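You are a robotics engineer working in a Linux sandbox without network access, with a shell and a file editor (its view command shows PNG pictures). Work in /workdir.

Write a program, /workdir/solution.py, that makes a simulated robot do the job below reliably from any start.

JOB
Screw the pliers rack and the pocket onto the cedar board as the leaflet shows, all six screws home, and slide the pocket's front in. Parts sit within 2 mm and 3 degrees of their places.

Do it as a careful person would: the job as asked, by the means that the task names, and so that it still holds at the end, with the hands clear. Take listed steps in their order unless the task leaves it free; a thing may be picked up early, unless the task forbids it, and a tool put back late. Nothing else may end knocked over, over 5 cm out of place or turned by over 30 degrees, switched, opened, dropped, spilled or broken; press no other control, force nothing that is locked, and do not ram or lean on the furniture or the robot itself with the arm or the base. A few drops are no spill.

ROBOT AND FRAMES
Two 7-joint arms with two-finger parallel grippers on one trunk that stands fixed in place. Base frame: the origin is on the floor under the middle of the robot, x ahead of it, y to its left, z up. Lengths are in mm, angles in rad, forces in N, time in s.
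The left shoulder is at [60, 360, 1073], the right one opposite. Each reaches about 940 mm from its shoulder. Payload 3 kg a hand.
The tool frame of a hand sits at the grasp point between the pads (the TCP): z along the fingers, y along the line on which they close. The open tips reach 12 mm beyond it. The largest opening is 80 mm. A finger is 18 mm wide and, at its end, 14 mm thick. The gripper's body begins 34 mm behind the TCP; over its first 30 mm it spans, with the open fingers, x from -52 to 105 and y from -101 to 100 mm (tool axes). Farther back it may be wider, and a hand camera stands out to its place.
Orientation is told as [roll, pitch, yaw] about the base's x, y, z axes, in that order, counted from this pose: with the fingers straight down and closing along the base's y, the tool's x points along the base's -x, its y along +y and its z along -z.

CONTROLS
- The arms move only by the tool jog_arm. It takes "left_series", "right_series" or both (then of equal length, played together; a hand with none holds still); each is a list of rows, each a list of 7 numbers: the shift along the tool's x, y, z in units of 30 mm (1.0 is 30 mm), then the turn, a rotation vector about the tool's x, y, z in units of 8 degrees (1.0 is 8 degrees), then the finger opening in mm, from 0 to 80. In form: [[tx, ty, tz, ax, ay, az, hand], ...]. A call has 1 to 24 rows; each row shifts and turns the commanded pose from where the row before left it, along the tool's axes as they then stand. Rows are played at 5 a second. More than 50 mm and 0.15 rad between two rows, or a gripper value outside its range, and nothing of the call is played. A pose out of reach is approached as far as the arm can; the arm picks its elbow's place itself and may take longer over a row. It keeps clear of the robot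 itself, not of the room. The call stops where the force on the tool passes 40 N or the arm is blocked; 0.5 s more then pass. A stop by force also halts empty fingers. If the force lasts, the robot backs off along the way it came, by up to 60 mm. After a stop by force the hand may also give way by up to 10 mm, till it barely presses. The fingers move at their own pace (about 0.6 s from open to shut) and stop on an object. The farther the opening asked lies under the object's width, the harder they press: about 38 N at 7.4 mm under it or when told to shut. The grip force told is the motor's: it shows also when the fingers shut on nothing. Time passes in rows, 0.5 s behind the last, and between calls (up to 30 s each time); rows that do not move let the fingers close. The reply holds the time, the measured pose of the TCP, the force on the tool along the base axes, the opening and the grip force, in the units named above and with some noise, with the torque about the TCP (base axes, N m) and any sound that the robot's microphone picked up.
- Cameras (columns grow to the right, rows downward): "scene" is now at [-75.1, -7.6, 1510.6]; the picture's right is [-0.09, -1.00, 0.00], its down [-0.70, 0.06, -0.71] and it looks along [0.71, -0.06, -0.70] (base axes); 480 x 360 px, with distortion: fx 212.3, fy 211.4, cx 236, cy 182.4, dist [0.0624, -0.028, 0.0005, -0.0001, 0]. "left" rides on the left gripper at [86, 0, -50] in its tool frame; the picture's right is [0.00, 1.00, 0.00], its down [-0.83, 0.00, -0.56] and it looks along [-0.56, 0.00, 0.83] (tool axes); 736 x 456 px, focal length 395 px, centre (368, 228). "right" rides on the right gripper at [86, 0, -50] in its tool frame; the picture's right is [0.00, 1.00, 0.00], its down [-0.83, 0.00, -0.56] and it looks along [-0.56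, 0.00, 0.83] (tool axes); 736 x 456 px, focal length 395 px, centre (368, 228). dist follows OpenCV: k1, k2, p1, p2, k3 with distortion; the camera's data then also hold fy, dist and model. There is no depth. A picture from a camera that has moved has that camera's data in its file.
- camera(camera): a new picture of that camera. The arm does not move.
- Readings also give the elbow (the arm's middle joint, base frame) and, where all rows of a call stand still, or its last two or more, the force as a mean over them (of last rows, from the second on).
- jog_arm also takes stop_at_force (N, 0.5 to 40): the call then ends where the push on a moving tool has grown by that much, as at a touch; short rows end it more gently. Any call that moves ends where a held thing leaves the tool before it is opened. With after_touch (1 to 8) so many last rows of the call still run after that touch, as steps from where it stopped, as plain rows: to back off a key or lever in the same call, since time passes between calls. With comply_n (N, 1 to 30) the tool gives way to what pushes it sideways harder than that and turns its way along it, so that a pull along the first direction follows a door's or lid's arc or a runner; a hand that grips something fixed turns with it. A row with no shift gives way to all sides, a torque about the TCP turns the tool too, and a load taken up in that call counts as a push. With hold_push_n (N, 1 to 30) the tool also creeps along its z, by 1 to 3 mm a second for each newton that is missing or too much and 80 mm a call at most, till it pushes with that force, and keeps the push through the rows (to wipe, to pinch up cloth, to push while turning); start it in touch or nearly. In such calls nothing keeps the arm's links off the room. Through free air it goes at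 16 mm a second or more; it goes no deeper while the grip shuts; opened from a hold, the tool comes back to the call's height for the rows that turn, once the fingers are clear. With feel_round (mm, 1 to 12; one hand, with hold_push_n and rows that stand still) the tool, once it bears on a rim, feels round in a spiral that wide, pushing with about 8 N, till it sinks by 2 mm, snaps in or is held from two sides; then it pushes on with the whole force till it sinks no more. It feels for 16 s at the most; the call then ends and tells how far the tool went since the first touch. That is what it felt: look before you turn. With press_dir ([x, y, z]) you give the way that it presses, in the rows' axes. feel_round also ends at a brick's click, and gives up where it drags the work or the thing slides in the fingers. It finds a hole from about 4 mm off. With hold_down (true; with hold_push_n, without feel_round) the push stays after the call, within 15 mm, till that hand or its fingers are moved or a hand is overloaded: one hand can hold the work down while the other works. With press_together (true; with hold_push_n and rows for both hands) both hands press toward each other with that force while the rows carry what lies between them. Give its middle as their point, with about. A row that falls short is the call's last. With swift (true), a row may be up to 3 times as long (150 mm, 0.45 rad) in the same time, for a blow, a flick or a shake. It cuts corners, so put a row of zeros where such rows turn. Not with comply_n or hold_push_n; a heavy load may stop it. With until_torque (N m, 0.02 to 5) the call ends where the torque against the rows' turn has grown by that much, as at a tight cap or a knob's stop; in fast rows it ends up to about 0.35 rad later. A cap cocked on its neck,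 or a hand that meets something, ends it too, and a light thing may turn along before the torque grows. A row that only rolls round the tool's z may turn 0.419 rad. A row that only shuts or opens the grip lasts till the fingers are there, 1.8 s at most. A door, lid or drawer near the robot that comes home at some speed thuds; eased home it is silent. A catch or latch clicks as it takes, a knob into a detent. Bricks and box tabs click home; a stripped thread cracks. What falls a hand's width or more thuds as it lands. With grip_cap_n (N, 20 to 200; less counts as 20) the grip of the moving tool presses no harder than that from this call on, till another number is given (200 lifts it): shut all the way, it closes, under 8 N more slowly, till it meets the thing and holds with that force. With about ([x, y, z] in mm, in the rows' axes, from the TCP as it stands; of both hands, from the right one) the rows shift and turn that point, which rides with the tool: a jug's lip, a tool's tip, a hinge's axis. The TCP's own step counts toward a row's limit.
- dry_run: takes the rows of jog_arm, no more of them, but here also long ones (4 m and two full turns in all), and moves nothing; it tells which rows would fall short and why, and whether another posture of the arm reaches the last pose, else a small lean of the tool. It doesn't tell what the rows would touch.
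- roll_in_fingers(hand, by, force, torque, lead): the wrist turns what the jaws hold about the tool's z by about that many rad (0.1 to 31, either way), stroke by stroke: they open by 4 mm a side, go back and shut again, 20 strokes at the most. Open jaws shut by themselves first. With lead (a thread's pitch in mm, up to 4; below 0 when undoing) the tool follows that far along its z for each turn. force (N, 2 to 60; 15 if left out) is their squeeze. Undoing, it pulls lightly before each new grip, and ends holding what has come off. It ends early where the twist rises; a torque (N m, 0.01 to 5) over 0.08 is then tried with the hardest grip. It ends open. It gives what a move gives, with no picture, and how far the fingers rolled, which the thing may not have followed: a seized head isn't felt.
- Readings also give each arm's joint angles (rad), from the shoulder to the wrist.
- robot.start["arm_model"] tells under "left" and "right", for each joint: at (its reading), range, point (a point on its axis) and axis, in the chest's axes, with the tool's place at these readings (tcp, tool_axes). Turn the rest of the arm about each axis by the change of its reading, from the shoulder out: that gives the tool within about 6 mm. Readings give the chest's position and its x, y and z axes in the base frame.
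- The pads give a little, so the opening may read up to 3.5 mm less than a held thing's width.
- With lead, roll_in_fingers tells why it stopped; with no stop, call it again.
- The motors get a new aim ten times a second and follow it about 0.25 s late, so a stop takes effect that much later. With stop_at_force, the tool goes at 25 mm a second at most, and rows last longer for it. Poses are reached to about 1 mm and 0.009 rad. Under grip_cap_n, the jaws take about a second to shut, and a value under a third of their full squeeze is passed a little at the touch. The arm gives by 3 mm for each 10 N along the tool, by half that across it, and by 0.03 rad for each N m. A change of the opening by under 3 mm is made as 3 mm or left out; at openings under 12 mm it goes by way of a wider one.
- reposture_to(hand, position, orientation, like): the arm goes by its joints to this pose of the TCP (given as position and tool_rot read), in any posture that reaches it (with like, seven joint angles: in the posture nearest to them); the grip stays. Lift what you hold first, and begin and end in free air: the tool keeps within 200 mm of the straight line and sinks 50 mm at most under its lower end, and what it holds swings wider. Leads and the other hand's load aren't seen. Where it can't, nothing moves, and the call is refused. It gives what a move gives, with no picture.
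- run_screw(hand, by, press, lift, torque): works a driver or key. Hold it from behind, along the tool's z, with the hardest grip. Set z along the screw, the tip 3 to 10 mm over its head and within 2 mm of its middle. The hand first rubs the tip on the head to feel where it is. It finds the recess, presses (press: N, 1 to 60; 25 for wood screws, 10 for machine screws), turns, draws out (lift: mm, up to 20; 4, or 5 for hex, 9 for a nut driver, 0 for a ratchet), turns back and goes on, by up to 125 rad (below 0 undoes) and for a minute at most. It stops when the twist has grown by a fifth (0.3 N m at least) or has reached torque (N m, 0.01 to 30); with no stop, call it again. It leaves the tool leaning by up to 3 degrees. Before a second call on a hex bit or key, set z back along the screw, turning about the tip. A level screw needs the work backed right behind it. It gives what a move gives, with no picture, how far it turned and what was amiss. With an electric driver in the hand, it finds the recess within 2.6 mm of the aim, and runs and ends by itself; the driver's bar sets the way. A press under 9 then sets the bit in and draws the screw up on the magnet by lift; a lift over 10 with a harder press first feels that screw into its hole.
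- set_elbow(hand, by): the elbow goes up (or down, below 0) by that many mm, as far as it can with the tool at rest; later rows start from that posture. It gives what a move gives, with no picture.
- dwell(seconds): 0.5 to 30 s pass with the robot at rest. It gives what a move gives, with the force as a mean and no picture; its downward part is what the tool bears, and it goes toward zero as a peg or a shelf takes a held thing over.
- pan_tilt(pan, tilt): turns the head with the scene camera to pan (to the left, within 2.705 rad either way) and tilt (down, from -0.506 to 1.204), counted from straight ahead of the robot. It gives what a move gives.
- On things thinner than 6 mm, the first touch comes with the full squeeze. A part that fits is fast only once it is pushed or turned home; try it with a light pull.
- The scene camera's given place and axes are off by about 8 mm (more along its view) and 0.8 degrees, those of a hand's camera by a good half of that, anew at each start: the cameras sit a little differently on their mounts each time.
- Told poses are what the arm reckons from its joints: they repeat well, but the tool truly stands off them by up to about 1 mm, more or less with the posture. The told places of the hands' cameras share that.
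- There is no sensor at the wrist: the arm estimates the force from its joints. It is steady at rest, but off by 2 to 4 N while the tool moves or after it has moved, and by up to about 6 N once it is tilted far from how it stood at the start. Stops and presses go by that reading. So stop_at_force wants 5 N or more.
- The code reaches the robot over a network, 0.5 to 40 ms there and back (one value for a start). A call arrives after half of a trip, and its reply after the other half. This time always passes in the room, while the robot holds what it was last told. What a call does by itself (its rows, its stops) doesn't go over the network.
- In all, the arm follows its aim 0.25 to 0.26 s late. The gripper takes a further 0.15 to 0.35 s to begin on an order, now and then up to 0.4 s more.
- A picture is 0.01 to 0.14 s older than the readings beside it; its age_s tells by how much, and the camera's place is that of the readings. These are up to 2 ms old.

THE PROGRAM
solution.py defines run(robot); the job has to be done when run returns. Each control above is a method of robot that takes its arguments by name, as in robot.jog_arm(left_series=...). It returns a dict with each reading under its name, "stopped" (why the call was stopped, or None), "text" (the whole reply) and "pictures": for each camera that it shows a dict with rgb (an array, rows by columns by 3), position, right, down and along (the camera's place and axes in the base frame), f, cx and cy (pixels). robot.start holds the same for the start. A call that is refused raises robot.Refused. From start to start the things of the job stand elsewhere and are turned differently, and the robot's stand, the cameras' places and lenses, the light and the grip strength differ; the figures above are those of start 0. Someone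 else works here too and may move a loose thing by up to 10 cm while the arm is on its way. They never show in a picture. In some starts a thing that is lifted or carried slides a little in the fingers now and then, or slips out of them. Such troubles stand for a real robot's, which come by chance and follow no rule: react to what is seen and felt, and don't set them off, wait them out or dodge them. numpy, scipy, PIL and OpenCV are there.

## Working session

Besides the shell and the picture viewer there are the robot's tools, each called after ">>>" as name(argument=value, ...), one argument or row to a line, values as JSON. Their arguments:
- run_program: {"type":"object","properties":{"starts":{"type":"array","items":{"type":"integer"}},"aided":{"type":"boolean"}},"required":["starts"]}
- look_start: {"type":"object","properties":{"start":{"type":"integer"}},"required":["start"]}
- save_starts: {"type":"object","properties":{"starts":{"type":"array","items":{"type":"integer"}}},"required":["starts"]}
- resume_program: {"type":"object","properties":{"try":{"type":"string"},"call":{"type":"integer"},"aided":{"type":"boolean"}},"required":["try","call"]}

Start 0 reads:
time: 0.0
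left_position: [480.1, 70.9, 1044.4]
left_tool_rot: [0.0, 0.0, 0.0]
left_wrist_force: [0.0, 0.0, 0.0]
left_torque: [0.0, 0.0, 0.0]
left_opening: 80.0
left_finger_force: 0.1
left_joint angles: [0.459, -0.084, 0.141, 2.238, 0.014, 0.986, 0.592]
left_elbow: [103.8, 325.0, 1394.9]
right_position: [482.1, -356.7, 1008.2]
right_tool_rot: [0.0, 0.0, 0.002]
right_wrist_force: [0.0, 0.0, 0.0]
right_torque: [0.0, 0.0, 0.0]
right_opening: 80.0
right_finger_force: 0.1
right_joint angles: [-0.012, -0.295, 0.021, 2.566, 0.007, 0.871, 0.002]
right_elbow: [46.9, -358.0, 1399.1]
chest position: [-0.1, 0.3, 1073.1]
chest axes: [[1.0, 0.0, 0.0], [0.0, 1.0, 0.0], [0.0, 0.0, 1.0]]
head pan, tilt: [-0.086, 0.775]
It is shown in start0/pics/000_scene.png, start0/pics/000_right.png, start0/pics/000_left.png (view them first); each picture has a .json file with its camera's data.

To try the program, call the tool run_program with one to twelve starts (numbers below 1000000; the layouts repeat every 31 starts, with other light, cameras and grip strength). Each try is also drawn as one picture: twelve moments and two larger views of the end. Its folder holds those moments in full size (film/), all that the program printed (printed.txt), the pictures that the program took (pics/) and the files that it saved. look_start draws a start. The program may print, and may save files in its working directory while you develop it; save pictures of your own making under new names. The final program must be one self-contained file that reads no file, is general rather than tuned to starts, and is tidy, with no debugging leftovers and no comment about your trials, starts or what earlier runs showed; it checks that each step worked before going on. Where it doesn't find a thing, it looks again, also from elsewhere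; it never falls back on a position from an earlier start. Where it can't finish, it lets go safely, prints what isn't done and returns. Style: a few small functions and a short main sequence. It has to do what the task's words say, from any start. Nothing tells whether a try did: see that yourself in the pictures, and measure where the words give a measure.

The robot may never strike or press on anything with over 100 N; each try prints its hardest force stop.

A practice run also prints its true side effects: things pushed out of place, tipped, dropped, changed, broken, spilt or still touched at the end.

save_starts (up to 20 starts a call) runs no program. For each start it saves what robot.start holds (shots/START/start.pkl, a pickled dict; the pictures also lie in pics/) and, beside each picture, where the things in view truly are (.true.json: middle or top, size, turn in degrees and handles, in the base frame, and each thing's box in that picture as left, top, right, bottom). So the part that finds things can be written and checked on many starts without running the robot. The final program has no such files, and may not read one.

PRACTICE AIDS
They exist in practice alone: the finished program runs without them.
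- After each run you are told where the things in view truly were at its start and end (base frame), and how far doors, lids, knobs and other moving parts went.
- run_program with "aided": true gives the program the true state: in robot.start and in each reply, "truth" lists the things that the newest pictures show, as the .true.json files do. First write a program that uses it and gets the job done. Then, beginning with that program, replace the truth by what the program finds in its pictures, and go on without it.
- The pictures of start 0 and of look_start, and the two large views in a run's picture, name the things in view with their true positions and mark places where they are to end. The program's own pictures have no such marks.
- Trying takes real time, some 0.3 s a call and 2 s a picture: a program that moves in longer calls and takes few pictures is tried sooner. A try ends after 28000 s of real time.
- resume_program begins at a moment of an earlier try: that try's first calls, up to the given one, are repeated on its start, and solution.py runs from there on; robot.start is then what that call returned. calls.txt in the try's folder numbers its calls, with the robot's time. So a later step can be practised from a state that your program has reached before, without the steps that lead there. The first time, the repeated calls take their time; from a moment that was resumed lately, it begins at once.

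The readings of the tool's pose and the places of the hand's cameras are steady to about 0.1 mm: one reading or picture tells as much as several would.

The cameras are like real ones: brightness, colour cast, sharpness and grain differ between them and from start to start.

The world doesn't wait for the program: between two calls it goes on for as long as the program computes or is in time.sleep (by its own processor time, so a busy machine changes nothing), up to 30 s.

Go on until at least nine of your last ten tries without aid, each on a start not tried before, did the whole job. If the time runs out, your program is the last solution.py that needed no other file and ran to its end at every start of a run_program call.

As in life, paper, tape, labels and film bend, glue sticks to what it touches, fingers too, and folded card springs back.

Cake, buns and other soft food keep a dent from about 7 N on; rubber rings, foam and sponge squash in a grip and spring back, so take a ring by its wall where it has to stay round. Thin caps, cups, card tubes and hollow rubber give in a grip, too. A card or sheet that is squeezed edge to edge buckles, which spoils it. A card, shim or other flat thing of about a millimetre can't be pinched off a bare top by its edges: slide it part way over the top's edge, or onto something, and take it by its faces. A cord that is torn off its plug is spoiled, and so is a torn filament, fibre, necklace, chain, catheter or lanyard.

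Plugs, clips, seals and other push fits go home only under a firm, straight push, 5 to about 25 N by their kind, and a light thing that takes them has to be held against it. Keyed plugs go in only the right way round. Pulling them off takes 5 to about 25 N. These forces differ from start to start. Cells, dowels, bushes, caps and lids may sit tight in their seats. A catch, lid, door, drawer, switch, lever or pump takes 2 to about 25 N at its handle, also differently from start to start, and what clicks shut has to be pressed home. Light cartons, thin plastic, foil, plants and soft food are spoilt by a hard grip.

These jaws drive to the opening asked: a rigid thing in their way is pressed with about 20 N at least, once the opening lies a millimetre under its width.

```bash
cd /workdir; ls -laR . | head -50; cat start0/pics/*.json; nproc; python3 -V
```

```text
.:
total 16
drwxr-xr-x  4 agent agent 4096 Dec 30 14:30 .
drwxr-xr-x 22 root  root  4096 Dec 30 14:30 ..
drwxr-xr-x  2 agent agent 4096 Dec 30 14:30 pics
drwxr-xr-x  3 agent agent 4096 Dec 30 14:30 start0

./pics:
total 8
drwxr-xr-x 2 agent agent 4096 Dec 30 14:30 .
drwxr-xr-x 4 agent agent 4096 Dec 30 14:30 ..

./start0:
total 12
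drwxr-xr-x 3 agent agent 4096 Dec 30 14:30 .
drwxr-xr-x 4 agent agent 4096 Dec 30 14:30 ..
drwxr-xr-x 2 agent agent 4096 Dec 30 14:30 pics

./start0/pics:
total 1144
drwxr-xr-x 2 agent agent   4096 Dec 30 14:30 .
drwxr-xr-x 3 agent agent   4096 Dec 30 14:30 ..
-rw-r--r-- 1 agent agent    192 Jan  1  1970 000_left.json
-rw-r--r-- 1 agent agent 454624 Jan  1  1970 000_left.png
-rw-r--r-- 1 agent agent    193 Jan  1  1970 000_right.json
-rw-r--r-- 1 agent agent 469274 Jan  1  1970 000_right.png
-rw-r--r-- 1 agent agent    271 Jan  1  1970 000_scene.json
-rw-r--r-- 1 agent agent 223460 Jan  1  1970 000_scene.png
{"position": [394.1, 71.6, 1094.6], "right": [-0.0008, 1.0, 0.0005], "down": [0.8277, 0.0004, 0.5613], "along": [0.5613, 0.0008, -0.8277], "f": 394.9, "cx": 368.0, "cy": 228.0, "age_s": 0.029}{"position": [395.3, -356.2, 1059.6], "right": [-0.0015, 1.0, 0.0004], "down": [0.8272, 0.001, 0.5619], "along": [0.5619, 0.0012, -0.8272], "f": 394.9, "cx": 368.0, "cy": 228.0, "age_s": 0.032}{"position": [-75.1, -7.6, 1510.6], "right": [-0.0852, -0.9964, 0.0], "down": [-0.6974, 0.0597, -0.7142], "along": [0.7116, -0.0609, -0.7], "f": 212.3, "cx": 236.0, "cy": 182.4, "fy": 211.4, "dist": [0.0624, -0.028, 0.0005, -0.0001, 0], "model": "radial", "age_s": 0.043}2
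Python 3.13.15
```

View /workdir/start0/pics/000_scene.png

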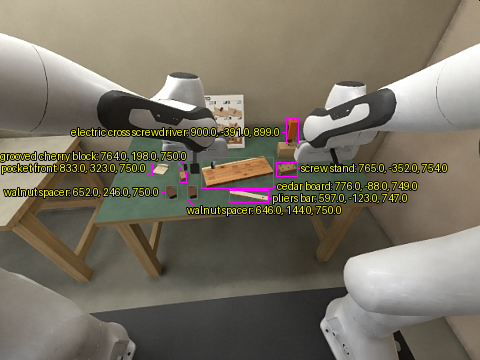

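View /workdir/start0/pics/000_right.png

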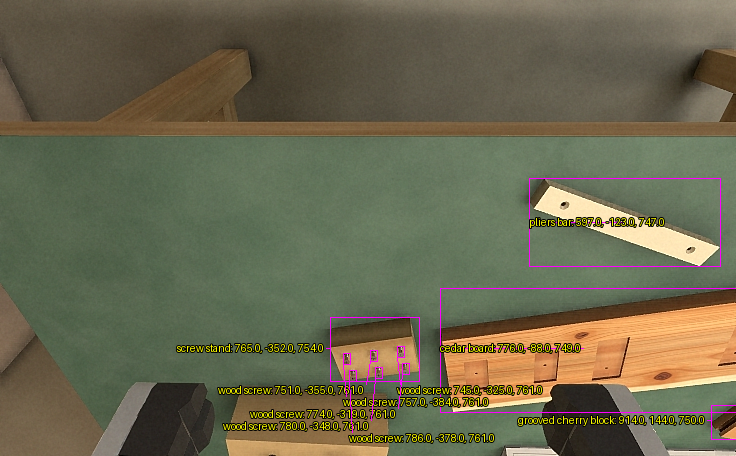

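View /workdir/start0/pics/000_left.png

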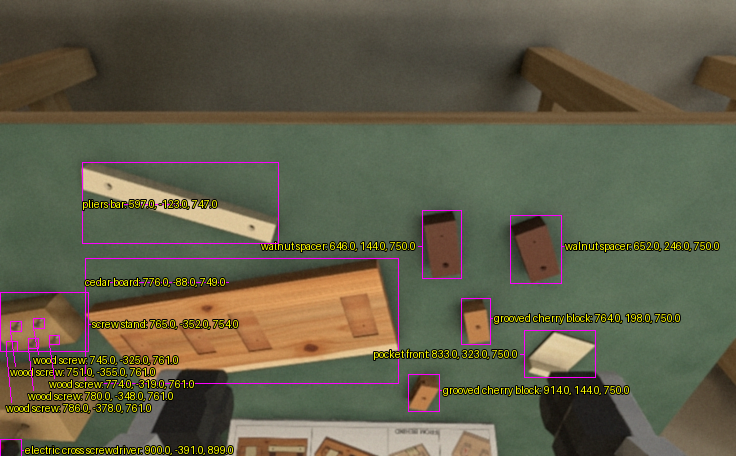

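>>> save_starts(
  starts=[0,1,2,3,4,5,6,7,8,9,10,11,12,13,14,15,16,17,18,19],
)

```text
shots/0: start.pkl, pics/000_scene.true.json, pics/000_right.true.json, pics/000_left.true.json
shots/1: start.pkl, pics/000_scene.true.json, pics/000_right.true.json, pics/000_left.true.json
shots/2: start.pkl, pics/000_scene.true.json, pics/000_right.true.json, pics/000_left.true.json
shots/3: start.pkl, pics/000_scene.true.json, pics/000_right.true.json, pics/000_left.true.json
shots/4: start.pkl, pics/000_scene.true.json, pics/000_right.true.json, pics/000_left.true.json
shots/5: start.pkl, pics/000_scene.true.json, pics/000_right.true.json, pics/000_left.true.json
shots/6: start.pkl, pics/000_scene.true.json, pics/000_right.true.json, pics/000_left.true.json
shots/7: start.pkl, pics/000_scene.true.json, pics/000_right.true.json, pics/000_left.true.json
shots/8: start.pkl, pics/000_scene.true.json, pics/000_right.true.json, pics/000_left.true.json
shots/9: start.pkl, pics/000_scene.true.json, pics/000_right.true.json, pics/000_left.true.json
shots/10: start.pkl, pics/000_scene.true.json, pics/000_right.true.json, pics/000_left.true.json
shots/11: start.pkl, pics/000_scene.true.json, pics/000_right.true.json, pics/000_left.true.json
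shots/12: start.pkl, pics/000_scene.true.json, pics/000_right.true.json, pics/000_left.true.json
shots/13: start.pkl, pics/000_scene.true.json, pics/000_right.true.json, pics/000_left.true.json
shots/14: start.pkl, pics/000_scene.true.json, pics/000_right.true.json, pics/000_left.true.json
shots/15: start.pkl, pics/000_scene.true.json, pics/000_right.true.json, pics/000_left.true.json
shots/16: start.pkl, pics/000_scene.true.json, pics/000_right.true.json, pics/000_left.true.json
shots/17: start.pkl, pics/000_scene.true.json, pics/000_right.true.json, pics/000_left.true.json
shots/18: start.pkl, pics/000_scene.true.json, pics/000_right.true.json, pics/000_left.true.json
shots/19: start.pkl, pics/000_scene.true.json, pics/000_right.true.json, pics/000_left.true.json
```

>>> look_start(
  start=1,
)

```text
time: 0.0
left_position: [587.5, 223.6, 1032.5]
left_tool_rot: [0.002, 0.001, 0.0]
left_wrist_force: [0.0, 0.0, 0.0]
left_torque: [0.0, 0.0, 0.0]
left_opening: 80.0
left_finger_force: 0.1
left_joint angles: [0.147, 0.033, 0.106, 2.131, -0.005, 0.981, 0.257]
left_elbow: [150.2, 337.9, 1385.9]
right_position: [598.6, -264.2, 983.9]
right_tool_rot: [0.0, 0.0, 0.0]
right_wrist_force: [0.0, 0.0, 0.0]
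right_torque: [0.0, 0.0, 0.0]
right_opening: 80.0
right_finger_force: 0.0
right_joint angles: [0.098, 0.101, 0.08, 2.18, -0.01, 0.86, 0.183]
right_elbow: [172.9, -342.1, 1379.0]
chest position: [0.1, 0.1, 1073.0]
chest axes: [[1.0, 0.0, 0.0], [0.0, 1.0, 0.0], [0.0, 0.0, 1.0]]
head pan, tilt: [0.019, 0.761]
pictures: runs/002_start1/pics/000_scene.png, runs/002_start1/pics/000_right.png, runs/002_start1/pics/000_left.png
```

```bash
cd /workdir; ls shots/0 shots/0/pics; cat shots/0/pics/000_scene.true.json; echo; cat shots/0/pics/000_left.true.json; echo; python3 -c "
import pickle
d=pickle.load(open('shots/0/start.pkl','rb'))
for k,v in d.items():
    if k=='pictures':
        for c,p in v.items(): print(c,{a:(b if a!='rgb' else b.shape) for a,b in p.items()})
    else: print(k,repr(v))
"
```

```text
shots/0:
pics
start.pkl

shots/0/pics:
000_left.json
000_left.png
000_left.true.json
000_right.json
000_right.png
000_right.true.json
000_scene.json
000_scene.png
000_scene.true.json
{"time_s": 0.0, "things": [{"name": "cedar board", "centre": [776.0, -88.0, 749.0], "size": [360.0, 140.0, 19.0], "yaw": -78.0, "tilt": 180, "foot_top_z": [740.0, 759.0], "box": [201, 157, 273, 188]}, {"name": "walnut spacer", "centre": [646.0, 144.0, 750.0], "size": [72.0, 32.0, 20.0], "yaw": -168.0, "tilt": 180, "foot_top_z": [740.0, 760.0], "box": [187, 185, 197, 199]}, {"name": "walnut spacer", "centre": [652.0, 246.0, 750.0], "size": [72.0, 32.0, 20.0], "yaw": -154.0, "tilt": 180, "foot_top_z": [740.0, 760.0], "box": [165, 185, 177, 199]}, {"name": "pliers bar", "centre": [597.0, -123.0, 747.0], "size": [186.0, 24.0, 14.0], "yaw": -110.0, "tilt": 180, "foot_top_z": [740.0, 754.0], "box": [229, 190, 268, 202]}, {"name": "grooved cherry block", "centre": [914.0, 144.0, 750.0], "size": [56.0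, 26.0, 20.0], "yaw": 165.0, "tilt": 180, "foot_top_z": [740.0, 760.0]}, {"name": "grooved cherry block", "centre": [764.0, 198.0, 750.0], "size": [56.0, 26.0, 20.0], "yaw": 14.0, "tilt": 180, "foot_top_z": [740.0, 760.0], "box": [179, 171, 186, 182]}, {"name": "pocket front", "centre": [833.0, 323.0, 750.0], "size": [65.0, 66.0, 20.0], "yaw": -112.0, "tilt": 0, "foot_top_z": [740.0, 760.0], "box": [152, 163, 169, 175]}, {"name": "wood screw", "centre": [745.0, -325.0, 761.0], "size": [8.0, 8.0, 32.0], "yaw": -78.0, "tilt": 2, "foot_top_z": [745.0, 777.0]}, {"name": "wood screw", "centre": [751.0, -355.0, 761.0], "size": [8.0, 8.0, 32.0], "yaw": -78.0, "tilt": 2, "foot_top_z": [745.0, 777.0]}, {"name": "wood screw", "centre": [757.0, -384.0, 761.0], "size": [8.0, 8.0, 32.0], "yaw": -78.0, "tilt": 2, "foot_top_z": [745.0, 777.0]}, {"name": "wood screw", "centre": [774.0, -319.0, 761.0], "size": [8.0, 8.0, 32.0], "yaw": -78.0, "tilt": 2, "foot_top_z": [745.0, 777.0]}, {"name": "wood screw", "centre": [780.0, -348.0, 761.0], "size": [8.0, 8.0, 32.0], "yaw": -78.0, "tilt": 2, "foot_top_z": [745.0, 777.0]}, {"name": "wood screw", "centre": [786.0, -378.0, 761.0], "size": [8.0, 8.0, 32.0], "yaw": -78.0, "tilt": 2, "foot_top_z": [745.0, 777.0]}, {"name": "screw stand", "centre": [765.0, -352.0, 754.0], "size": [90.0, 60.0, 28.0], "yaw": -78.0, "tilt": 0, "foot_top_z": [740.0, 768.0], "box": [276, 162, 297, 176]}, {"name": "electric cross screwdriver", "centre": [900.0, -391.0, 899.0], "size": [42.0, 42.0, 134.0], "yaw": -95.0, "tilt": 0, "foot_top_z": [832.0, 966.0], "box": [286, 118, 298, 143]}]}
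{"time_s": 0.0, "things": [{"name": "cedar board", "centre": [776.0, -88.0, 749.0], "size": [360.0, 140.0, 19.0], "yaw": -78.0, "tilt": 180, "foot_top_z": [740.0, 759.0], "box": [85, 258, 398, 383]}, {"name": "walnut spacer", "centre": [646.0, 144.0, 750.0], "size": [72.0, 32.0, 20.0], "yaw": -168.0, "tilt": 180, "foot_top_z": [740.0, 760.0], "box": [422, 210, 461, 278]}, {"name": "walnut spacer", "centre": [652.0, 246.0, 750.0], "size": [72.0, 32.0, 20.0], "yaw": -154.0, "tilt": 180, "foot_top_z": [740.0, 760.0], "box": [510, 215, 561, 283]}, {"name": "pliers bar", "centre": [597.0, -123.0, 747.0], "size": [186.0, 24.0, 14.0], "yaw": -110.0, "tilt": 180, "foot_top_z": [740.0, 754.0], "box": [82, 162, 278, 243]}, {"name": "grooved cherry block", "centre": [914.0, 144.0, 750.0], "size": [56.0, 26.0, 20.0], "yaw": 165.0, "tilt": 180, "foot_top_z": [740.0, 760.0], "box": [408, 374, 439, 411]}, {"name": "grooved cherry block", "centre": [764.0, 198.0, 750.0], "size": [56.0, 26.0, 20.0], "yaw": 14.0, "tilt": 180, "foot_top_z": [740.0, 760.0], "box": [461, 298, 490, 344]}, {"name": "pocket front", "centre": [833.0, 323.0, 750.0], "size": [65.0, 66.0, 20.0], "yaw": -112.0, "tilt": 0, "foot_top_z": [740.0, 760.0], "box": [524, 330, 595, 377]}, {"name": "wood screw", "centre": [745.0, -325.0, 761.0], "size": [8.0, 8.0, 32.0], "yaw": -78.0, "tilt": 2, "foot_top_z": [745.0, 777.0], "box": [33, 318, 44, 328]}, {"name": "wood screw", "centre": [751.0, -355.0, 761.0], "size": [8.0, 8.0, 32.0], "yaw": -78.0, "tilt": 2, "foot_top_z": [745.0, 777.0], "box": [10, 321, 21, 331]}, {"name": "wood screw", "centre": [757.0, -384.0, 761.0], "size": [8.0, 8.0, 32.0], "yaw": -78.0, "tilt": 2, "foot_top_z": [745.0, 777.0]}, {"name": "wood screw", "centre": [774.0, -319.0, 761.0], "size": [8.0, 8.0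, 32.0], "yaw": -78.0, "tilt": 2, "foot_top_z": [745.0, 777.0], "box": [49, 335, 59, 344]}, {"name": "wood screw", "centre": [780.0, -348.0, 761.0], "size": [8.0, 8.0, 32.0], "yaw": -78.0, "tilt": 2, "foot_top_z": [745.0, 777.0], "box": [28, 338, 38, 348]}, {"name": "wood screw", "centre": [786.0, -378.0, 761.0], "size": [8.0, 8.0, 32.0], "yaw": -78.0, "tilt": 2, "foot_top_z": [745.0, 777.0], "box": [6, 341, 17, 351]}, {"name": "screw stand", "centre": [765.0, -352.0, 754.0], "size": [90.0, 60.0, 28.0], "yaw": -78.0, "tilt": 0, "foot_top_z": [740.0, 768.0], "box": [0, 292, 88, 351]}, {"name": "electric cross screwdriver", "centre": [900.0, -391.0, 899.0], "size": [42.0, 42.0, 134.0], "yaw": -95.0, "tilt": 0, "foot_top_z": [832.0, 966.0], "box": [0, 439, 21, 456]}]}
stopped None
text 'time: 0.0\nleft_position: [480.1, 70.9, 1044.4]\nleft_tool_rot: [0.0, 0.0, 0.0]\nleft_wrist_force: [0.0, 0.0, 0.0]\nleft_torque: [0.0, 0.0, 0.0]\nleft_opening: 80.0\nleft_finger_force: 0.1\nleft_joint angles: [0.459, -0.084, 0.141, 2.238, 0.014, 0.986, 0.592]\nleft_elbow: [103.8, 325.0, 1394.9]\nright_position: [482.1, -356.7, 1008.2]\nright_tool_rot: [0.0, 0.0, 0.002]\nright_wrist_force: [0.0, 0.0, 0.0]\nright_torque: [0.0, 0.0, 0.0]\nright_opening: 80.0\nright_finger_force: 0.1\nright_joint angles: [-0.012, -0.295, 0.021, 2.566, 0.007, 0.871, 0.002]\nright_elbow: [46.9, -358.0, 1399.1]\nchest position: [-0.1, 0.3, 1073.1]\nchest axes: [[1.0, 0.0, 0.0], [0.0, 1.0, 0.0], [0.0, 0.0, 1.0]]\nhead pan, tilt: [-0.086, 0.775]'
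time 0.0
left_position [480.1, 70.9, 1044.4]
left_tool_rot [0.0, 0.0, 0.0]
left_wrist_force [0.0, 0.0, 0.0]
left_torque [0.0, 0.0, 0.0]
left_opening 80.0
left_finger_force 0.1
left_joint angles [0.459, -0.084, 0.141, 2.238, 0.014, 0.986, 0.592]
left_elbow [103.8, 325.0, 1394.9]
right_position [482.1, -356.7, 1008.2]
right_tool_rot [0.0, 0.0, 0.002]
right_wrist_force [0.0, 0.0, 0.0]
right_torque [0.0, 0.0, 0.0]
right_opening 80.0
right_finger_force 0.1
right_joint angles [-0.012, -0.295, 0.021, 2.566, 0.007, 0.871, 0.002]
right_elbow [46.9, -358.0, 1399.1]
chest position [-0.1, 0.3, 1073.1]
chest axes [[1.0, 0.0, 0.0], [0.0, 1.0, 0.0], [0.0, 0.0, 1.0]]
head pan, tilt [-0.086, 0.775]
scene {'position': array([ -75.1,   -7.6, 1510.6]), 'right': array([-0.0852, -0.9964,  0.    ]), 'down': array([-0.6974,  0.0597, -0.7142]), 'along': array([ 0.7116, -0.0609, -0.7   ]), 'f': 212.3, 'cx': 236.0, 'cy': 182.4, 'fy': 211.4, 'dist': array([ 0.0624, -0.028 ,  0.0005, -0.0001,  0.    ]), 'model': 'radial', 'age_s': 0.043, 'rgb': (360, 480, 3)}
right {'position': array([ 395.3, -356.2, 1059.6]), 'right': array([-1.5e-03,  1.0e+00,  4.0e-04]), 'down': array([0.8272, 0.001 , 0.5619]), 'along': array([ 0.5619,  0.0012, -0.8272]), 'f': 394.9, 'cx': 368.0, 'cy': 228.0, 'age_s': 0.032, 'rgb': (456, 736, 3)}
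left {'position': array([ 394.1,   71.6, 1094.6]), 'right': array([-8.e-04,  1.e+00,  5.e-04]), 'down': array([8.277e-01, 4.000e-04, 5.613e-01]), 'along': array([ 5.613e-01,  8.000e-04, -8.277e-01]), 'f': 394.9, 'cx': 368.0, 'cy': 228.0, 'age_s': 0.029, 'rgb': (456, 736, 3)}
arm_model {'left': {'at': [0.45867, -0.08325, 0.14172, 2.23838, 0.01449, 0.98576, 0.59219], 'range': [[-2.86234, 2.86234], [-1.72788, 1.72788], [-2.86234, 2.86234], [0.10472, 3.03687], [-2.86234, 2.86234], [-0.57596, 3.12414], [-3.64774, 2.07694]], 'point': [[60.0, 360.0, 0.0], [60.0, 360.0, 0.0], [36.5, 371.6, 314.9], [104.3, 325.1, 321.7], [407.1, 120.1, 178.4], [407.1, 120.1, 178.4], [480.1, 71.0, 71.4]], 'axis': [[0.0, 0.0, -1.0], [0.4427, 0.8967, 0.0], [0.0745, -0.0368, -0.9965], [0.5645, 0.8253, 0.0117], [-0.6917, 0.4653, 0.5523], [0.5579, 0.8299, -0.0003], [0.0002, 0.0002, 1.0]], 'slides': [False, False, False, False, False, False, False], 'tcp': [480.0, 70.9, -28.6], 'tool_axes': [[-1.0, -0.0002, 0.0002], [-0.0002, 1.0, -0.0002], [-0.0002, -0.0002, -1.0]]}, 'right': {'at': [-0.01257, -0.29514, 0.02112, 2.56546, 0.00716, 0.87074, 0.00192], 'range': [[-2.86234, 2.86234], [-1.72788, 1.72788], [-2.86234, 2.86234], [0.10472, 3.03687], [-2.86234, 2.86234], [-0.57596, 3.12414], [-3.64774, 2.07694]], 'point': [[60.0, -360.0, 0.0], [60.0, -360.0, 0.0], [-31.9, -358.9, 302.3], [47.0, -358.1, 326.3], [394.0, -356.6, 142.2], [394.0, -356.6, 142.2], [482.0, -356.4, 35.2]], 'axis': [[0.0, 0.0, 1.0], [0.0125, 0.9999, 0.0], [-0.2908, 0.0036, 0.9568], [-0.0076, 1.0, -0.0061], [0.7651, 0.0019, -0.6439], [-0.0031, 1.0, -0.0007], [0.0005, -0.0007, -1.0]], 'slides': [False, False, False, False, False, False, False], 'tcp': [482.1, -356.5, -64.8], 'tool_axes': [[-1.0, -0.0011, -0.0004], [-0.0011, 1.0, -0.0007], [0.0005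, -0.0007, -1.0]]}}
```

View /workdir/runs/002_start1/pics/000_scene.png

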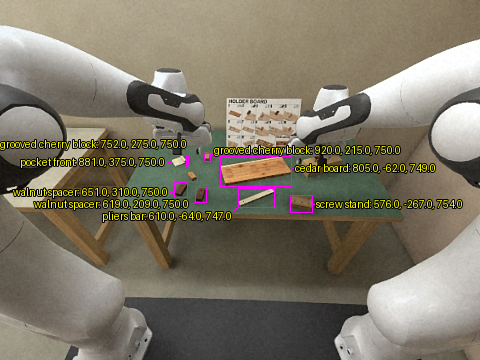

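View /workdir/runs/002_start1/pics/000_left.png

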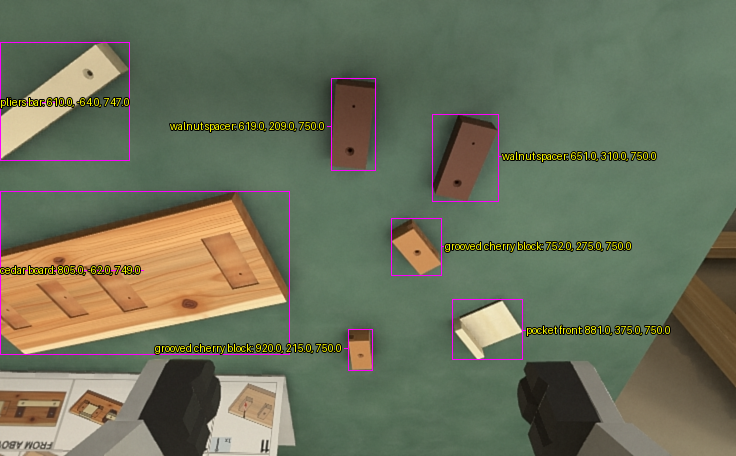

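>>> save_starts(
  starts=[20,21,22,23,24,25,26,27,28,29,30,31,32,33],
)

```text
shots/20: start.pkl, pics/000_scene.true.json, pics/000_right.true.json, pics/000_left.true.json
shots/21: start.pkl, pics/000_scene.true.json, pics/000_right.true.json, pics/000_left.true.json
shots/22: start.pkl, pics/000_scene.true.json, pics/000_right.true.json, pics/000_left.true.json
shots/23: start.pkl, pics/000_scene.true.json, pics/000_right.true.json, pics/000_left.true.json
shots/24: start.pkl, pics/000_scene.true.json, pics/000_right.true.json, pics/000_left.true.json
shots/25: start.pkl, pics/000_scene.true.json, pics/000_right.true.json, pics/000_left.true.json
shots/26: start.pkl, pics/000_scene.true.json, pics/000_right.true.json, pics/000_left.true.json
shots/27: start.pkl, pics/000_scene.true.json, pics/000_right.true.json, pics/000_left.true.json
shots/28: start.pkl, pics/000_scene.true.json, pics/000_right.true.json, pics/000_left.true.json
shots/29: start.pkl, pics/000_scene.true.json, pics/000_right.true.json, pics/000_left.true.json
shots/30: start.pkl, pics/000_scene.true.json, pics/000_right.true.json, pics/000_left.true.json
shots/31: start.pkl, pics/000_scene.true.json, pics/000_right.true.json, pics/000_left.true.json
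shots/32: start.pkl, pics/000_scene.true.json, pics/000_right.true.json, pics/000_left.true.json
shots/33: start.pkl, pics/000_scene.true.json, pics/000_right.true.json, pics/000_left.true.json
```

```bash
cd /workdir; cat > survey.py <<'E'
import json,glob,pickle,numpy as np
from PIL import Image
for s in range(34):
    T={}
    for c in ['scene','left','right']:
        try: d=json.load(open(f'shots/{s}/pics/000_{c}.true.json'))
        except: continue
        for t in d['things']: T[(t['name'],tuple(t['centre']))]=t
    d=pickle.load(open(f'shots/{s}/start.pkl','rb'))
    print(s,d['left_position'],d['right_position'],d['head pan, tilt'])
    print('   ','; '.join(f"{t['name'].split()[-1]} {[int(v) for v in t['centre']]} {int(t['yaw'])} t{t['tilt']}" for k,t in sorted(T.items()) if 'wood screw' not in k[0]))
    print('   ', sorted(set((t['name'].split()[-1],tuple(t['size'])) for t in T.values())) if s<6 else '', sum('wood screw' in k[0] for k in T))
E
sleep 20; python3 survey.py
```

```text
0 [480.1, 70.9, 1044.4] [482.1, -356.7, 1008.2] [-0.086, 0.775]
    board [776, -88, 749] -78 t180; screwdriver [900, -391, 899] -95 t0; block [764, 198, 750] 14 t180; block [914, 144, 750] 165 t180; bar [597, -123, 747] -110 t180; front [833, 323, 750] -112 t0; stand [765, -352, 754] -78 t0; spacer [646, 144, 750] -168 t180; spacer [652, 246, 750] -154 t180
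    [('bar', (186.0, 24.0, 14.0)), ('block', (56.0, 26.0, 20.0)), ('board', (360.0, 140.0, 19.0)), ('front', (65.0, 66.0, 20.0)), ('screw', (8.0, 8.0, 32.0)), ('screwdriver', (42.0, 42.0, 134.0)), ('spacer', (72.0, 32.0, 20.0)), ('stand', (90.0, 60.0, 28.0))] 6
1 [587.5, 223.6, 1032.5] [598.6, -264.2, 983.9] [0.019, 0.761]Traceback (most recent call last):
  File "/workdir/survey.py", line 11, in <module>
    print('   ','; '.join(f"{t['name'].split()[-1]} {[int(v) for v in t['centre']]} {int(t['yaw'])} t{t['tilt']}" for k,t in sorted(T.items()) if 'wood screw' not in k[0]))
                ~~~~~~~~~^^^^^^^^^^^^^^^^^^^^^^^^^^^^^^^^^^^^^^^^^^^^^^^^^^^^^^^^^^^^^^^^^^^^^^^^^^^^^^^^^^^^^^^^^^^^^^^^^^^^^^^^^^^^^^^^^^^^^^^^^^^^^^^^^^^^^^^^^^^^^^^^^^
  File "/workdir/survey.py", line 11, in <genexpr>
    print('   ','; '.join(f"{t['name'].split()[-1]} {[int(v) for v in t['centre']]} {int(t['yaw'])} t{t['tilt']}" for k,t in sorted(T.items()) if 'wood screw' not in k[0]))
                                                                                         ~^^^^^^^
KeyError: 'yaw'
```

```bash
cd /workdir; sed -i "s/int(t\['yaw'\])/t.get('yaw')/; s/t{t\['tilt'\]}/t{t.get('tilt')}/; s/tuple(t\['size'\])/tuple(t.get('size',()))/" survey.py; python3 survey.py | sed 's/\.0 / /g; s/ t180//g; s/ t0//g'; cat shots/1/pics/000_scene.true.json | python3 -m json.tool | tail -30
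```

```text
0 [480.1, 70.9, 1044.4] [482.1, -356.7, 1008.2] [-0.086, 0.775]
    board [776, -88, 749] -78; screwdriver [900, -391, 899] -95; block [764, 198, 750] 14; block [914, 144, 750] 165; bar [597, -123, 747] -110; front [833, 323, 750] -112; stand [765, -352, 754] -78; spacer [646, 144, 750] -168; spacer [652, 246, 750] -154
    [('bar', (186.0, 24.0, 14.0)), ('block', (56.0, 26.0, 20.0)), ('board', (360.0, 140.0, 19.0)), ('front', (65.0, 66.0, 20.0)), ('screw', (8.0, 8.0, 32.0)), ('screwdriver', (42.0, 42.0, 134.0)), ('spacer', (72.0, 32.0, 20.0)), ('stand', (90.0, 60.0, 28.0))] 6
1 [587.5, 223.6, 1032.5] [598.6, -264.2, 983.9] [0.019, 0.761]
    board [805, -62, 749] -75; screwdriver [811, -373, 899] -69; block [752, 275, 750] 36; block [920, 215, 750] -176; bar [610, -64, 747] -61; front [881, 375, 750] -146; stand [576, -267, 754] -104; spacer [619, 209, 750] 174; spacer [651, 310, 750] 167; o [806, -374, 848] None tNone
    [('bar', (186.0, 24.0, 14.0)), ('block', (56.0, 26.0, 20.0)), ('board', (360.0, 140.0, 19.0)), ('front', (65.0, 66.0, 20.0)), ('o', ()), ('screw', (8.0, 8.0, 32.0)), ('screwdriver', (42.0, 42.0, 134.0)), ('spacer', (72.0, 32.0, 20.0)), ('stand', (90.0, 60.0, 28.0))] 6
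2 [606.3, 325.6, 993.0] [610.0, -277.8, 1056.6] [0.122, 0.777]
    board [775, 50, 749] -85; screwdriver [928, -256, 899] -77; block [839, 293, 750] 162; block [880, 387, 750] -25; bar [604, 122, 747] -102; front [736, 446, 750] -130; stand [680, -255, 754] -111; spacer [628, 381, 750] -166; spacer [635, 308, 750] 171; o [924, -257, 848] None tNone
    [('bar', (186.0, 24.0, 14.0)), ('block', (56.0, 26.0, 20.0)), ('board', (360.0, 140.0, 19.0)), ('front', (65.0, 66.0, 20.0)), ('o', ()), ('screw', (8.0, 8.0, 32.0)), ('screwdriver', (42.0, 42.0, 134.0)), ('spacer', (72.0, 32.0, 20.0)), ('stand', (90.0, 60.0, 28.0))] 6
3 [596.4, 173.2, 983.8] [531.3, -326.4, 1030.4] [-0.023, 0.778]
    board [785, -80, 749] -95; screwdriver [899, -369, 899] -97; block [745, 256, 750] -14; block [771, 159, 750] 159; bar [594, -93, 747] -119; front [666, 336, 750] 164; stand [701, -356, 754] -91; spacer [641, 41, 750] -167; spacer [679, 185, 750] 152; o [895, -369, 848] None tNone
    [('bar', (186.0, 24.0, 14.0)), ('block', (56.0, 26.0, 20.0)), ('board', (360.0, 140.0, 19.0)), ('front', (65.0, 66.0, 20.0)), ('o', ()), ('screw', (8.0, 8.0, 32.0)), ('screwdriver', (42.0, 42.0, 134.0)), ('spacer', (72.0, 32.0, 20.0)), ('stand', (90.0, 60.0, 28.0))] 6
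4 [479.6, 75.5, 1051.7] [422.3, -341.0, 993.5] [-0.016, 0.756]
    board [783, -186, 749] -91; screwdriver [839, -458, 899] -122; block [830, 43, 750] -152; block [882, 195, 750] 21; bar [587, -143, 747] -81; front [819, 277, 750] -120; stand [617, -326, 754] -111; spacer [615, 93, 750] -176; spacer [645, 203, 750] 147
    [('bar', (186.0, 24.0, 14.0)), ('block', (56.0, 26.0, 20.0)), ('board', (360.0, 140.0, 19.0)), ('front', (65.0, 66.0, 20.0)), ('screw', (8.0, 8.0, 32.0)), ('screwdriver', (42.0, 42.0, 134.0)), ('spacer', (72.0, 32.0, 20.0)), ('stand', (90.0, 60.0, 28.0))] 6
5 [666.3, 183.1, 983.5] [475.5, -247.1, 1079.5] [-0.035, 0.785]
    board [765, -72, 749] -92; screwdriver [752, -381, 899] -72; block [736, 188, 750] 39; block [888, 138, 750] 160; bar [641, -93, 747] -83; front [791, 333, 750] -45; stand [606, -279, 754] -84; spacer [611, 148, 750] 164; spacer [685, 261, 750] 166; o [747, -383, 848] None tNone
    [('bar', (186.0, 24.0, 14.0)), ('block', (56.0, 26.0, 20.0)), ('board', (360.0, 140.0, 19.0)), ('front', (65.0, 66.0, 20.0)), ('o', ()), ('screw', (8.0, 8.0, 32.0)), ('screwdriver', (42.0, 42.0, 134.0)), ('spacer', (72.0, 32.0, 20.0)), ('stand', (90.0, 60.0, 28.0))] 6
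6 [635.9, 234.9, 984.2] [580.8, -277.9, 1061.3] [-0.005, 0.782]
    board [806, -27, 749] -80; screwdriver [825, -354, 899] -88; block [813, 207, 750] 159; block [858, 281, 750] 31; bar [642, 34, 747] -81; front [751, 372, 750] 110; stand [628, -360, 754] -105; spacer [576, 185, 750] 163; spacer [672, 199, 750] -176; o [821, -354, 848] None tNone
     6
7 [643.2, 201.6, 997.0] [484.3, -332.4, 1033.4] [-0.045, 0.764]
    board [800, -36, 749] -107; screwdriver [868, -350, 899] -90; block [780, 196, 750] 173; block [873, 194, 750] -13; bar [598, -123, 747] -103; front [857, 365, 750] 123; stand [708, -375, 754] -105; spacer [576, 98, 750] -143; spacer [598, 196, 750] 167; o [863, -350, 848] None tNone
     6
8 [607.8, 269.0, 983.5] [466.6, -243.3, 1000.1] [0.031, 0.799]
    board [760, 52, 749] -84; screwdriver [785, -324, 841] -98 t1; screwdriver [796, -241, 899] -98; block [784, 368, 750] 19; block [865, 307, 750] 153; bar [608, 34, 747] -85; front [720, 452, 750] -179; stand [635, -227, 754] -65; spacer [575, 286, 750] 172; spacer [719, 288, 750] 164
     6
9 [587.5, 158.1, 1009.3] [576.0, -247.6, 989.1] [0.037, 0.738]
    board [839, -46, 749] -90; screwdriver [932, -391, 841] -80 t1; shaft [918, -309, 795] None tNone; block [848, 201, 750] -167; block [848, 259, 750] 2; bar [652, -31, 747] -92; front [823, 360, 750] 68; stand [666, -249, 754] -121; spacer [633, 189, 750] -149; spacer [727, 211, 750] 172
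     6
10 [624.4, 161.1, 1081.8] [600.8, -355.9, 1064.5] [0.073, 0.75]
    board [853, -41, 749] -91; screwdriver [831, -448, 841] -75 t1; screwdriver [808, -367, 899] -75; block [835, 307, 750] 20; block [852, 213, 750] 156; bar [686, 21, 747] -119; front [669, 364, 750] -103; spacer [664, 279, 750] 172; spacer [682, 147, 750] -170; o [803, -368, 848] None tNone
     6
11 [668.7, 191.3, 1026.9] [464.3, -230.1, 1007.2] [0.0, 0.778]
    board [783, -7, 749] -89; screwdriver [818, -400, 841] -101 t1; shaft [833, -317, 795] None tNone; block [682, 220, 750] 170; block [808, 285, 750] 32; bar [590, -28, 747] -104; front [850, 447, 750] -90; stand [679, -312, 754] -50; spacer [598, 252, 750] -149; spacer [648, 356, 750] 155
     6
12 [544.4, 191.5, 1017.2] [519.1, -324.1, 993.5] [-0.026, 0.785]
    board [781, -18, 749] -86; screwdriver [820, -347, 899] -98; block [779, 212, 750] -179; block [869, 238, 750] -12; bar [605, -103, 747] -80; front [760, 375, 750] 75; stand [716, -328, 754] -95; spacer [609, 132, 750] 162; spacer [677, 228, 750] 156; o [816, -346, 848] None tNone
     6
13 [479.3, 75.6, 1034.7] [464.5, -254.2, 1025.2] [-0.143, 0.78]
    board [822, -126, 749] -89; block [746, 112, 750] -23; block [870, 91, 750] 168; bar [622, -44, 747] -118; front [847, 261, 750] -121; stand [578, -359, 754] -72; spacer [651, 109, 750] 164; spacer [703, 217, 750] 162
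     6
14 [522.1, 115.1, 1056.6] [519.5, -297.6, 1023.5] [0.052, 0.763]
    board [788, -65, 749] -109; screwdriver [788, -435, 841] -123 t1; screwdriver [833, -365, 899] -123; block [752, 289, 750] -12; block [923, 194, 750] 153; bar [621, -76, 747] -89; front [725, 387, 750] 115; stand [609, -344, 754] -53; spacer [649, 290, 750] 170; spacer [670, 180, 750] 152
     6
15 [571.6, 221.8, 986.0] [472.7, -211.8, 1054.7] [0.014, 0.761]
    board [805, -51, 749] -106; screwdriver [829, -348, 899] -116; block [715, 176, 750] -177; block [730, 249, 750] -16; bar [643, -45, 747] -78; front [786, 367, 750] -113; stand [600, -264, 754] -68; spacer [606, 200, 750] -180; spacer [611, 97, 750] 166; o [825, -346, 848] None tNone
     6
16 [522.0, 193.3, 1019.8] [559.9, -254.5, 1000.8] [-0.066, 0.796]
    board [784, -36, 749] -79; screwdriver [822, -341, 899] -100; block [755, 196, 750] -155; block [822, 303, 750] -4; bar [603, -69, 747] -111; front [837, 370, 750] 179; stand [687, -306, 754] -67; spacer [626, 177, 750] 178; spacer [700, 266, 750] 158; o [818, -340, 848] None tNone
     6
17 [621.0, 243.4, 1063.2] [438.3, -269.3, 1067.8] [0.003, 0.737]
    board [811, -48, 749] -113; block [814, 272, 750] 25; block [833, 214, 750] 176; bar [626, -18, 747] -86; front [766, 372, 750] -32; stand [723, -330, 754] -107; spacer [678, 257, 750] -152; spacer [716, 191, 750] 178
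     6
18 [489.7, 186.2, 1014.7] [544.6, -295.9, 1041.6] [0.054, 0.789]
    board [796, 39, 749] -95; screwdriver [846, -359, 841] -100 t1; screwdriver [861, -277, 899] -100; block [847, 363, 750] -2; block [872, 300, 750] 169; bar [652, -32, 747] -95; front [597, 403, 750] -112; stand [603, -202, 754] -86; spacer [612, 199, 750] -173; spacer [647, 290, 750] 171
     6
19 [565.3, 206.1, 986.5] [533.5, -302.2, 979.7] [0.014, 0.761]
    board [764, -30, 749] -99; shaft [880, -363, 795] None tNone; block [819, 218, 750] 175; block [894, 206, 750] -14; bar [597, -120, 747] -85; front [853, 365, 750] -133; stand [650, -348, 754] -109; block [894, -403, 775] -71; spacer [576, 169, 750] 158; spacer [624, 286, 750] -144
     6
20 [498.3, 252.5, 993.4] [512.5, -206.7, 1028.0] [0.021, 0.777]
    board [771, 58, 749] -100; screwdriver [875, -281, 899] -59; block [792, 321, 750] 168; block [892, 289, 750] -8; bar [611, 60, 747] -78; front [894, 448, 750] -163; stand [722, -227, 754] -70; spacer [600, 218, 750] -145; spacer [684, 341, 750] -146; o [871, -284, 848] None tNone
     6
21 [482.0, 190.0, 1042.0] [604.2, -237.2, 1027.0] [0.002, 0.757]
    board [753, -1, 749] -96; screwdriver [752, -390, 841] -83 t1; screwdriver [741, -307, 899] -83; block [758, 256, 750] 168; block [882, 304, 750] 10; bar [603, 72, 747] -92; front [907, 388, 750] -67; spacer [668, 253, 750] -160; spacer [676, 326, 750] -153; o [737, -308, 848] None tNone
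     6
22 [503.5, 153.6, 983.6] [574.0, -274.9, 1048.8] [-0.073, 0.778]
    board [785, -61, 749] -89; screwdriver [931, -292, 841] -102 t1; screwdriver [947, -210, 899] -102; block [729, 265, 750] -22; block [871, 212, 750] 174; bar [626, 57, 747] -56; front [854, 396, 750] 114; stand [710, -382, 754] -55; spacer [596, 257, 750] -154; spacer [707, 200, 750] -170
     6
23 [569.6, 166.9, 1058.0] [579.9, -338.6, 1071.5] [0.019, 0.761]
    board [759, -51, 749] -90; screwdriver [779, -400, 841] -85 t1; screwdriver [770, -317, 899] -85; block [809, 265, 750] -21; block [814, 196, 750] -163; bar [621, -38, 747] -84; front [788, 365, 750] -82; spacer [611, 107, 750] -173; spacer [712, 255, 750] -156; o [766, -317, 848] None tNone
     6
24 [580.5, 186.2, 1060.7] [641.1, -257.2, 1038.7] [0.0, 0.756]
    board [820, -38, 749] -84; screwdriver [799, -398, 841] -84 t1; screwdriver [789, -315, 899] -84; block [748, 286, 750] -29; block [846, 190, 750] -161; bar [592, 5, 747] -69; front [804, 396, 750] 68; spacer [599, 159, 750] -156; spacer [631, 289, 750] -164; o [784, -316, 848] None tNone
     6
25 [551.4, 105.0, 1086.9] [465.7, -323.0, 981.8] [-0.058, 0.784]
    board [777, -156, 749] -84; screwdriver [768, -464, 899] -68; block [694, 163, 750] 18; block [838, 111, 750] 168; bar [620, -72, 747] -90; front [670, 251, 750] -51; stand [608, -419, 754] -120; spacer [594, 155, 750] 162; spacer [697, 90, 750] -147; o [764, -466, 848] None tNone
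     6
26 [604.6, 264.7, 1065.0] [480.2, -251.1, 1072.1] [0.07, 0.75]
    board [785, 77, 749] -102; screwdriver [801, -349, 841] -123 t1; screwdriver [846, -279, 899] -123; block [731, 343, 750] 163; block [828, 340, 750] -25; bar [590, 88, 747] -95; front [915, 355, 750] 7; stand [666, -254, 754] -129; spacer [588, 258, 750] -148; spacer [630, 381, 750] -155
     6
27 [583.3, 224.3, 1037.1] [437.8, -288.3, 1026.6] [-0.072, 0.798]
    board [783, -74, 749] -93; block [857, 201, 750] -150; block [934, 216, 750] 0; bar [596, 17, 747] -81; front [773, 366, 750] -90; stand [621, -355, 754] -59; spacer [612, 279, 750] 154; spacer [720, 173, 750] -174
     6
28 [629.7, 245.1, 1043.4] [581.2, -244.6, 1041.9] [0.035, 0.789]
    board [755, -3, 749] -89; screwdriver [768, -347, 841] -81 t1; screwdriver [754, -265, 899] -81; block [757, 308, 750] -15; block [779, 223, 750] 160; bar [592, 2, 747] -92; front [866, 396, 750] 144; spacer [638, 335, 750] -168; spacer [645, 261, 750] 172; o [749, -266, 848] None tNone
     6
29 [655.6, 104.6, 1084.5] [451.7, -253.0, 1046.4] [-0.068, 0.737]
    board [821, -116, 749] -91; block [824, 216, 750] 33; block [864, 149, 750] -156; bar [689, -76, 747] -110; front [811, 345, 750] -82; stand [669, -342, 754] -65; spacer [676, 128, 750] 178; spacer [737, 206, 750] 152
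     6
30 [671.5, 151.2, 997.6] [546.1, -409.4, 1056.4] [-0.024, 0.756]
    board [818, -130, 749] -95; screwdriver [792, -491, 841] -128 t1; screwdriver [842, -424, 899] -128; block [870, 154, 750] 149; block [884, 223, 750] 19; bar [618, -120, 747] -105; front [741, 329, 750] -110; stand [660, -323, 754] -86; spacer [586, 148, 750] 176; spacer [721, 152, 750] -154
     6
31 [514.6, 169.7, 1015.8] [496.5, -320.9, 1039.4] [-0.086, 0.78]
    board [776, -88, 749] -78; screwdriver [900, -391, 899] -95; block [764, 198, 750] 14; block [914, 144, 750] 165; bar [597, -123, 747] -110; front [833, 323, 750] -112; stand [765, -352, 754] -78; spacer [646, 144, 750] -168; spacer [652, 246, 750] -154; o [896, -391, 848] None tNone
     6
32 [649.9, 146.7, 1062.1] [541.3, -295.9, 1056.2] [0.009, 0.759]
    board [805, -62, 749] -75; screwdriver [811, -373, 899] -69; block [752, 275, 750] 36; block [920, 215, 750] -176; bar [610, -64, 747] -61; front [881, 375, 750] -146; stand [576, -267, 754] -104; spacer [619, 209, 750] 174; spacer [651, 310, 750] 167; o [806, -374, 848] None tNone
     6
33 [568.2, 278.9, 994.0] [598.9, -182.6, 983.3] [0.141, 0.77]
    board [775, 50, 749] -85; screwdriver [947, -338, 841] -77 t1; shaft [929, -256, 795] None tNone; block [839, 293, 750] 162; block [880, 387, 750] -25; bar [604, 122, 747] -102; front [736, 446, 750] -130; stand [680, -255, 754] -111; spacer [628, 381, 750] -166; spacer [635, 308, 750] 171
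     6
                134.0
            ],
            "yaw": -69.0,
            "tilt": 0,
            "foot_top_z": [
                832.0,
                966.0
            ]
        },
        {
            "name": "way bar (green end pushed in: it drives in; red: o",
            "centre": [
                806.0,
                -374.0,
                848.0
            ],
            "moves": "slides",
            "axis": [
                -0.94,
                -0.35,
                -0.01
            ],
            "now": 5.0,
            "shut_open": [
                -5.0,
                5.0
            ]
        }
    ]
}
```

```bash
cd /workdir; python3 - <<'E'
import json
T={}
for s in range(34):
    for c in ['scene','left','right']:
        d=json.load(open(f'shots/{s}/pics/000_{c}.true.json'))
        for t in d['things']:
            if t['name'] not in T: T[t['name']]=(s,c,t)
for k,v in T.items(): print(v)
for s in range(34):
    for c in ['scene','left','right']:
        d=json.load(open(f'shots/{s}/pics/000_{c}.true.json'))
        for t in d['things']:
            if 'way bar' in t['name']: print(s,c,t['now'],end='; ')
E
python3 - <<'E'
from PIL import Image
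ims=[Image.open(f'/workdir/shots/{s}/pics/000_right.png') for s in [9,2,24,30]]
W=Image.new('RGB',(736*2,456*2))
for i,m in enumerate(ims): W.paste(m,(i%2*736,i//2*456))
W.save('/workdir/pics/m.png')
E
```

```text
(0, 'scene', {'name': 'cedar board', 'centre': [776.0, -88.0, 749.0], 'size': [360.0, 140.0, 19.0], 'yaw': -78.0, 'tilt': 180, 'foot_top_z': [740.0, 759.0], 'box': [201, 157, 273, 188]})
(0, 'scene', {'name': 'walnut spacer', 'centre': [646.0, 144.0, 750.0], 'size': [72.0, 32.0, 20.0], 'yaw': -168.0, 'tilt': 180, 'foot_top_z': [740.0, 760.0], 'box': [187, 185, 197, 199]})
(0, 'scene', {'name': 'pliers bar', 'centre': [597.0, -123.0, 747.0], 'size': [186.0, 24.0, 14.0], 'yaw': -110.0, 'tilt': 180, 'foot_top_z': [740.0, 754.0], 'box': [229, 190, 268, 202]})
(0, 'scene', {'name': 'grooved cherry block', 'centre': [914.0, 144.0, 750.0], 'size': [56.0, 26.0, 20.0], 'yaw': 165.0, 'tilt': 180, 'foot_top_z': [740.0, 760.0]})
(0, 'scene', {'name': 'pocket front', 'centre': [833.0, 323.0, 750.0], 'size': [65.0, 66.0, 20.0], 'yaw': -112.0, 'tilt': 0, 'foot_top_z': [740.0, 760.0], 'box': [152, 163, 169, 175]})
(0, 'scene', {'name': 'wood screw', 'centre': [745.0, -325.0, 761.0], 'size': [8.0, 8.0, 32.0], 'yaw': -78.0, 'tilt': 2, 'foot_top_z': [745.0, 777.0]})
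(0, 'scene', {'name': 'screw stand', 'centre': [765.0, -352.0, 754.0], 'size': [90.0, 60.0, 28.0], 'yaw': -78.0, 'tilt': 0, 'foot_top_z': [740.0, 768.0], 'box': [276, 162, 297, 176]})
(0, 'scene', {'name': 'electric cross screwdriver', 'centre': [900.0, -391.0, 899.0], 'size': [42.0, 42.0, 134.0], 'yaw': -95.0, 'tilt': 0, 'foot_top_z': [832.0, 966.0], 'box': [286, 118, 298, 143]})
(1, 'scene', {'name': 'way bar (green end pushed in: it drives in; red: o', 'centre': [806.0, -374.0, 848.0], 'moves': 'slides', 'axis': [-0.94, -0.35, -0.01], 'now': 5.0, 'shut_open': [-5.0, 5.0]})
(8, 'scene', {'name': 'cross screwdriver', 'centre': [785.0, -324.0, 841.0], 'size': [32.0, 28.0, 190.0], 'yaw': -98.0, 'tilt': 1, 'foot_top_z': [746.0, 936.0]})
(9, 'scene', {'name': 'electric cross screwdriver shaft', 'centre': [918.0, -309.0, 795.0], 'moves': 'turns', 'axis': [-0.01, 0.0, 1.0], 'pivot': [918.0, -309.0, 746.0], 'now': 0.0, 'shut_open': [0.0, 360.0]})
(19, 'scene', {'name': 'tool block', 'centre': [894.0, -403.0, 775.0], 'size': [190.0, 70.0, 70.0], 'yaw': -71.0, 'tilt': 0, 'foot_top_z': [740.0, 810.0], 'box': [294, 151, 305, 170]})
1 scene 5.0; 1 left 5.0; 1 right 5.0; 2 scene 5.0; 2 left 5.0; 2 right 5.0; 3 scene 5.0; 3 left 5.0; 3 right 5.0; 5 scene 5.0; 5 left 5.0; 5 right 5.0; 6 scene 5.0; 6 left 5.0; 6 right 5.0; 7 scene 5.0; 7 left 5.0; 7 right 5.0; 10 scene 5.0; 10 left 5.0; 10 right 5.0; 12 scene 5.0; 12 left 5.0; 12 right 5.0; 15 scene 5.0; 15 left 5.0; 15 right 5.0; 16 scene 5.0; 16 left 5.0; 16 right 5.0; 20 scene 5.0; 20 left 5.0; 20 right 5.0; 21 scene 5.0; 21 left 5.0; 21 right 5.0; 23 scene 5.0; 23 left 5.0; 23 right 5.0; 24 scene 5.0; 24 left 5.0; 24 right 5.0; 25 scene 5.0; 25 left 5.0; 25 right 5.0; 28 scene 5.0; 28 left 5.0; 28 right 5.0; 31 scene 5.0; 31 left 5.0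; 31 right 5.0; 32 scene 5.0; 32 left 5.0; 32 right 5.0; 
```

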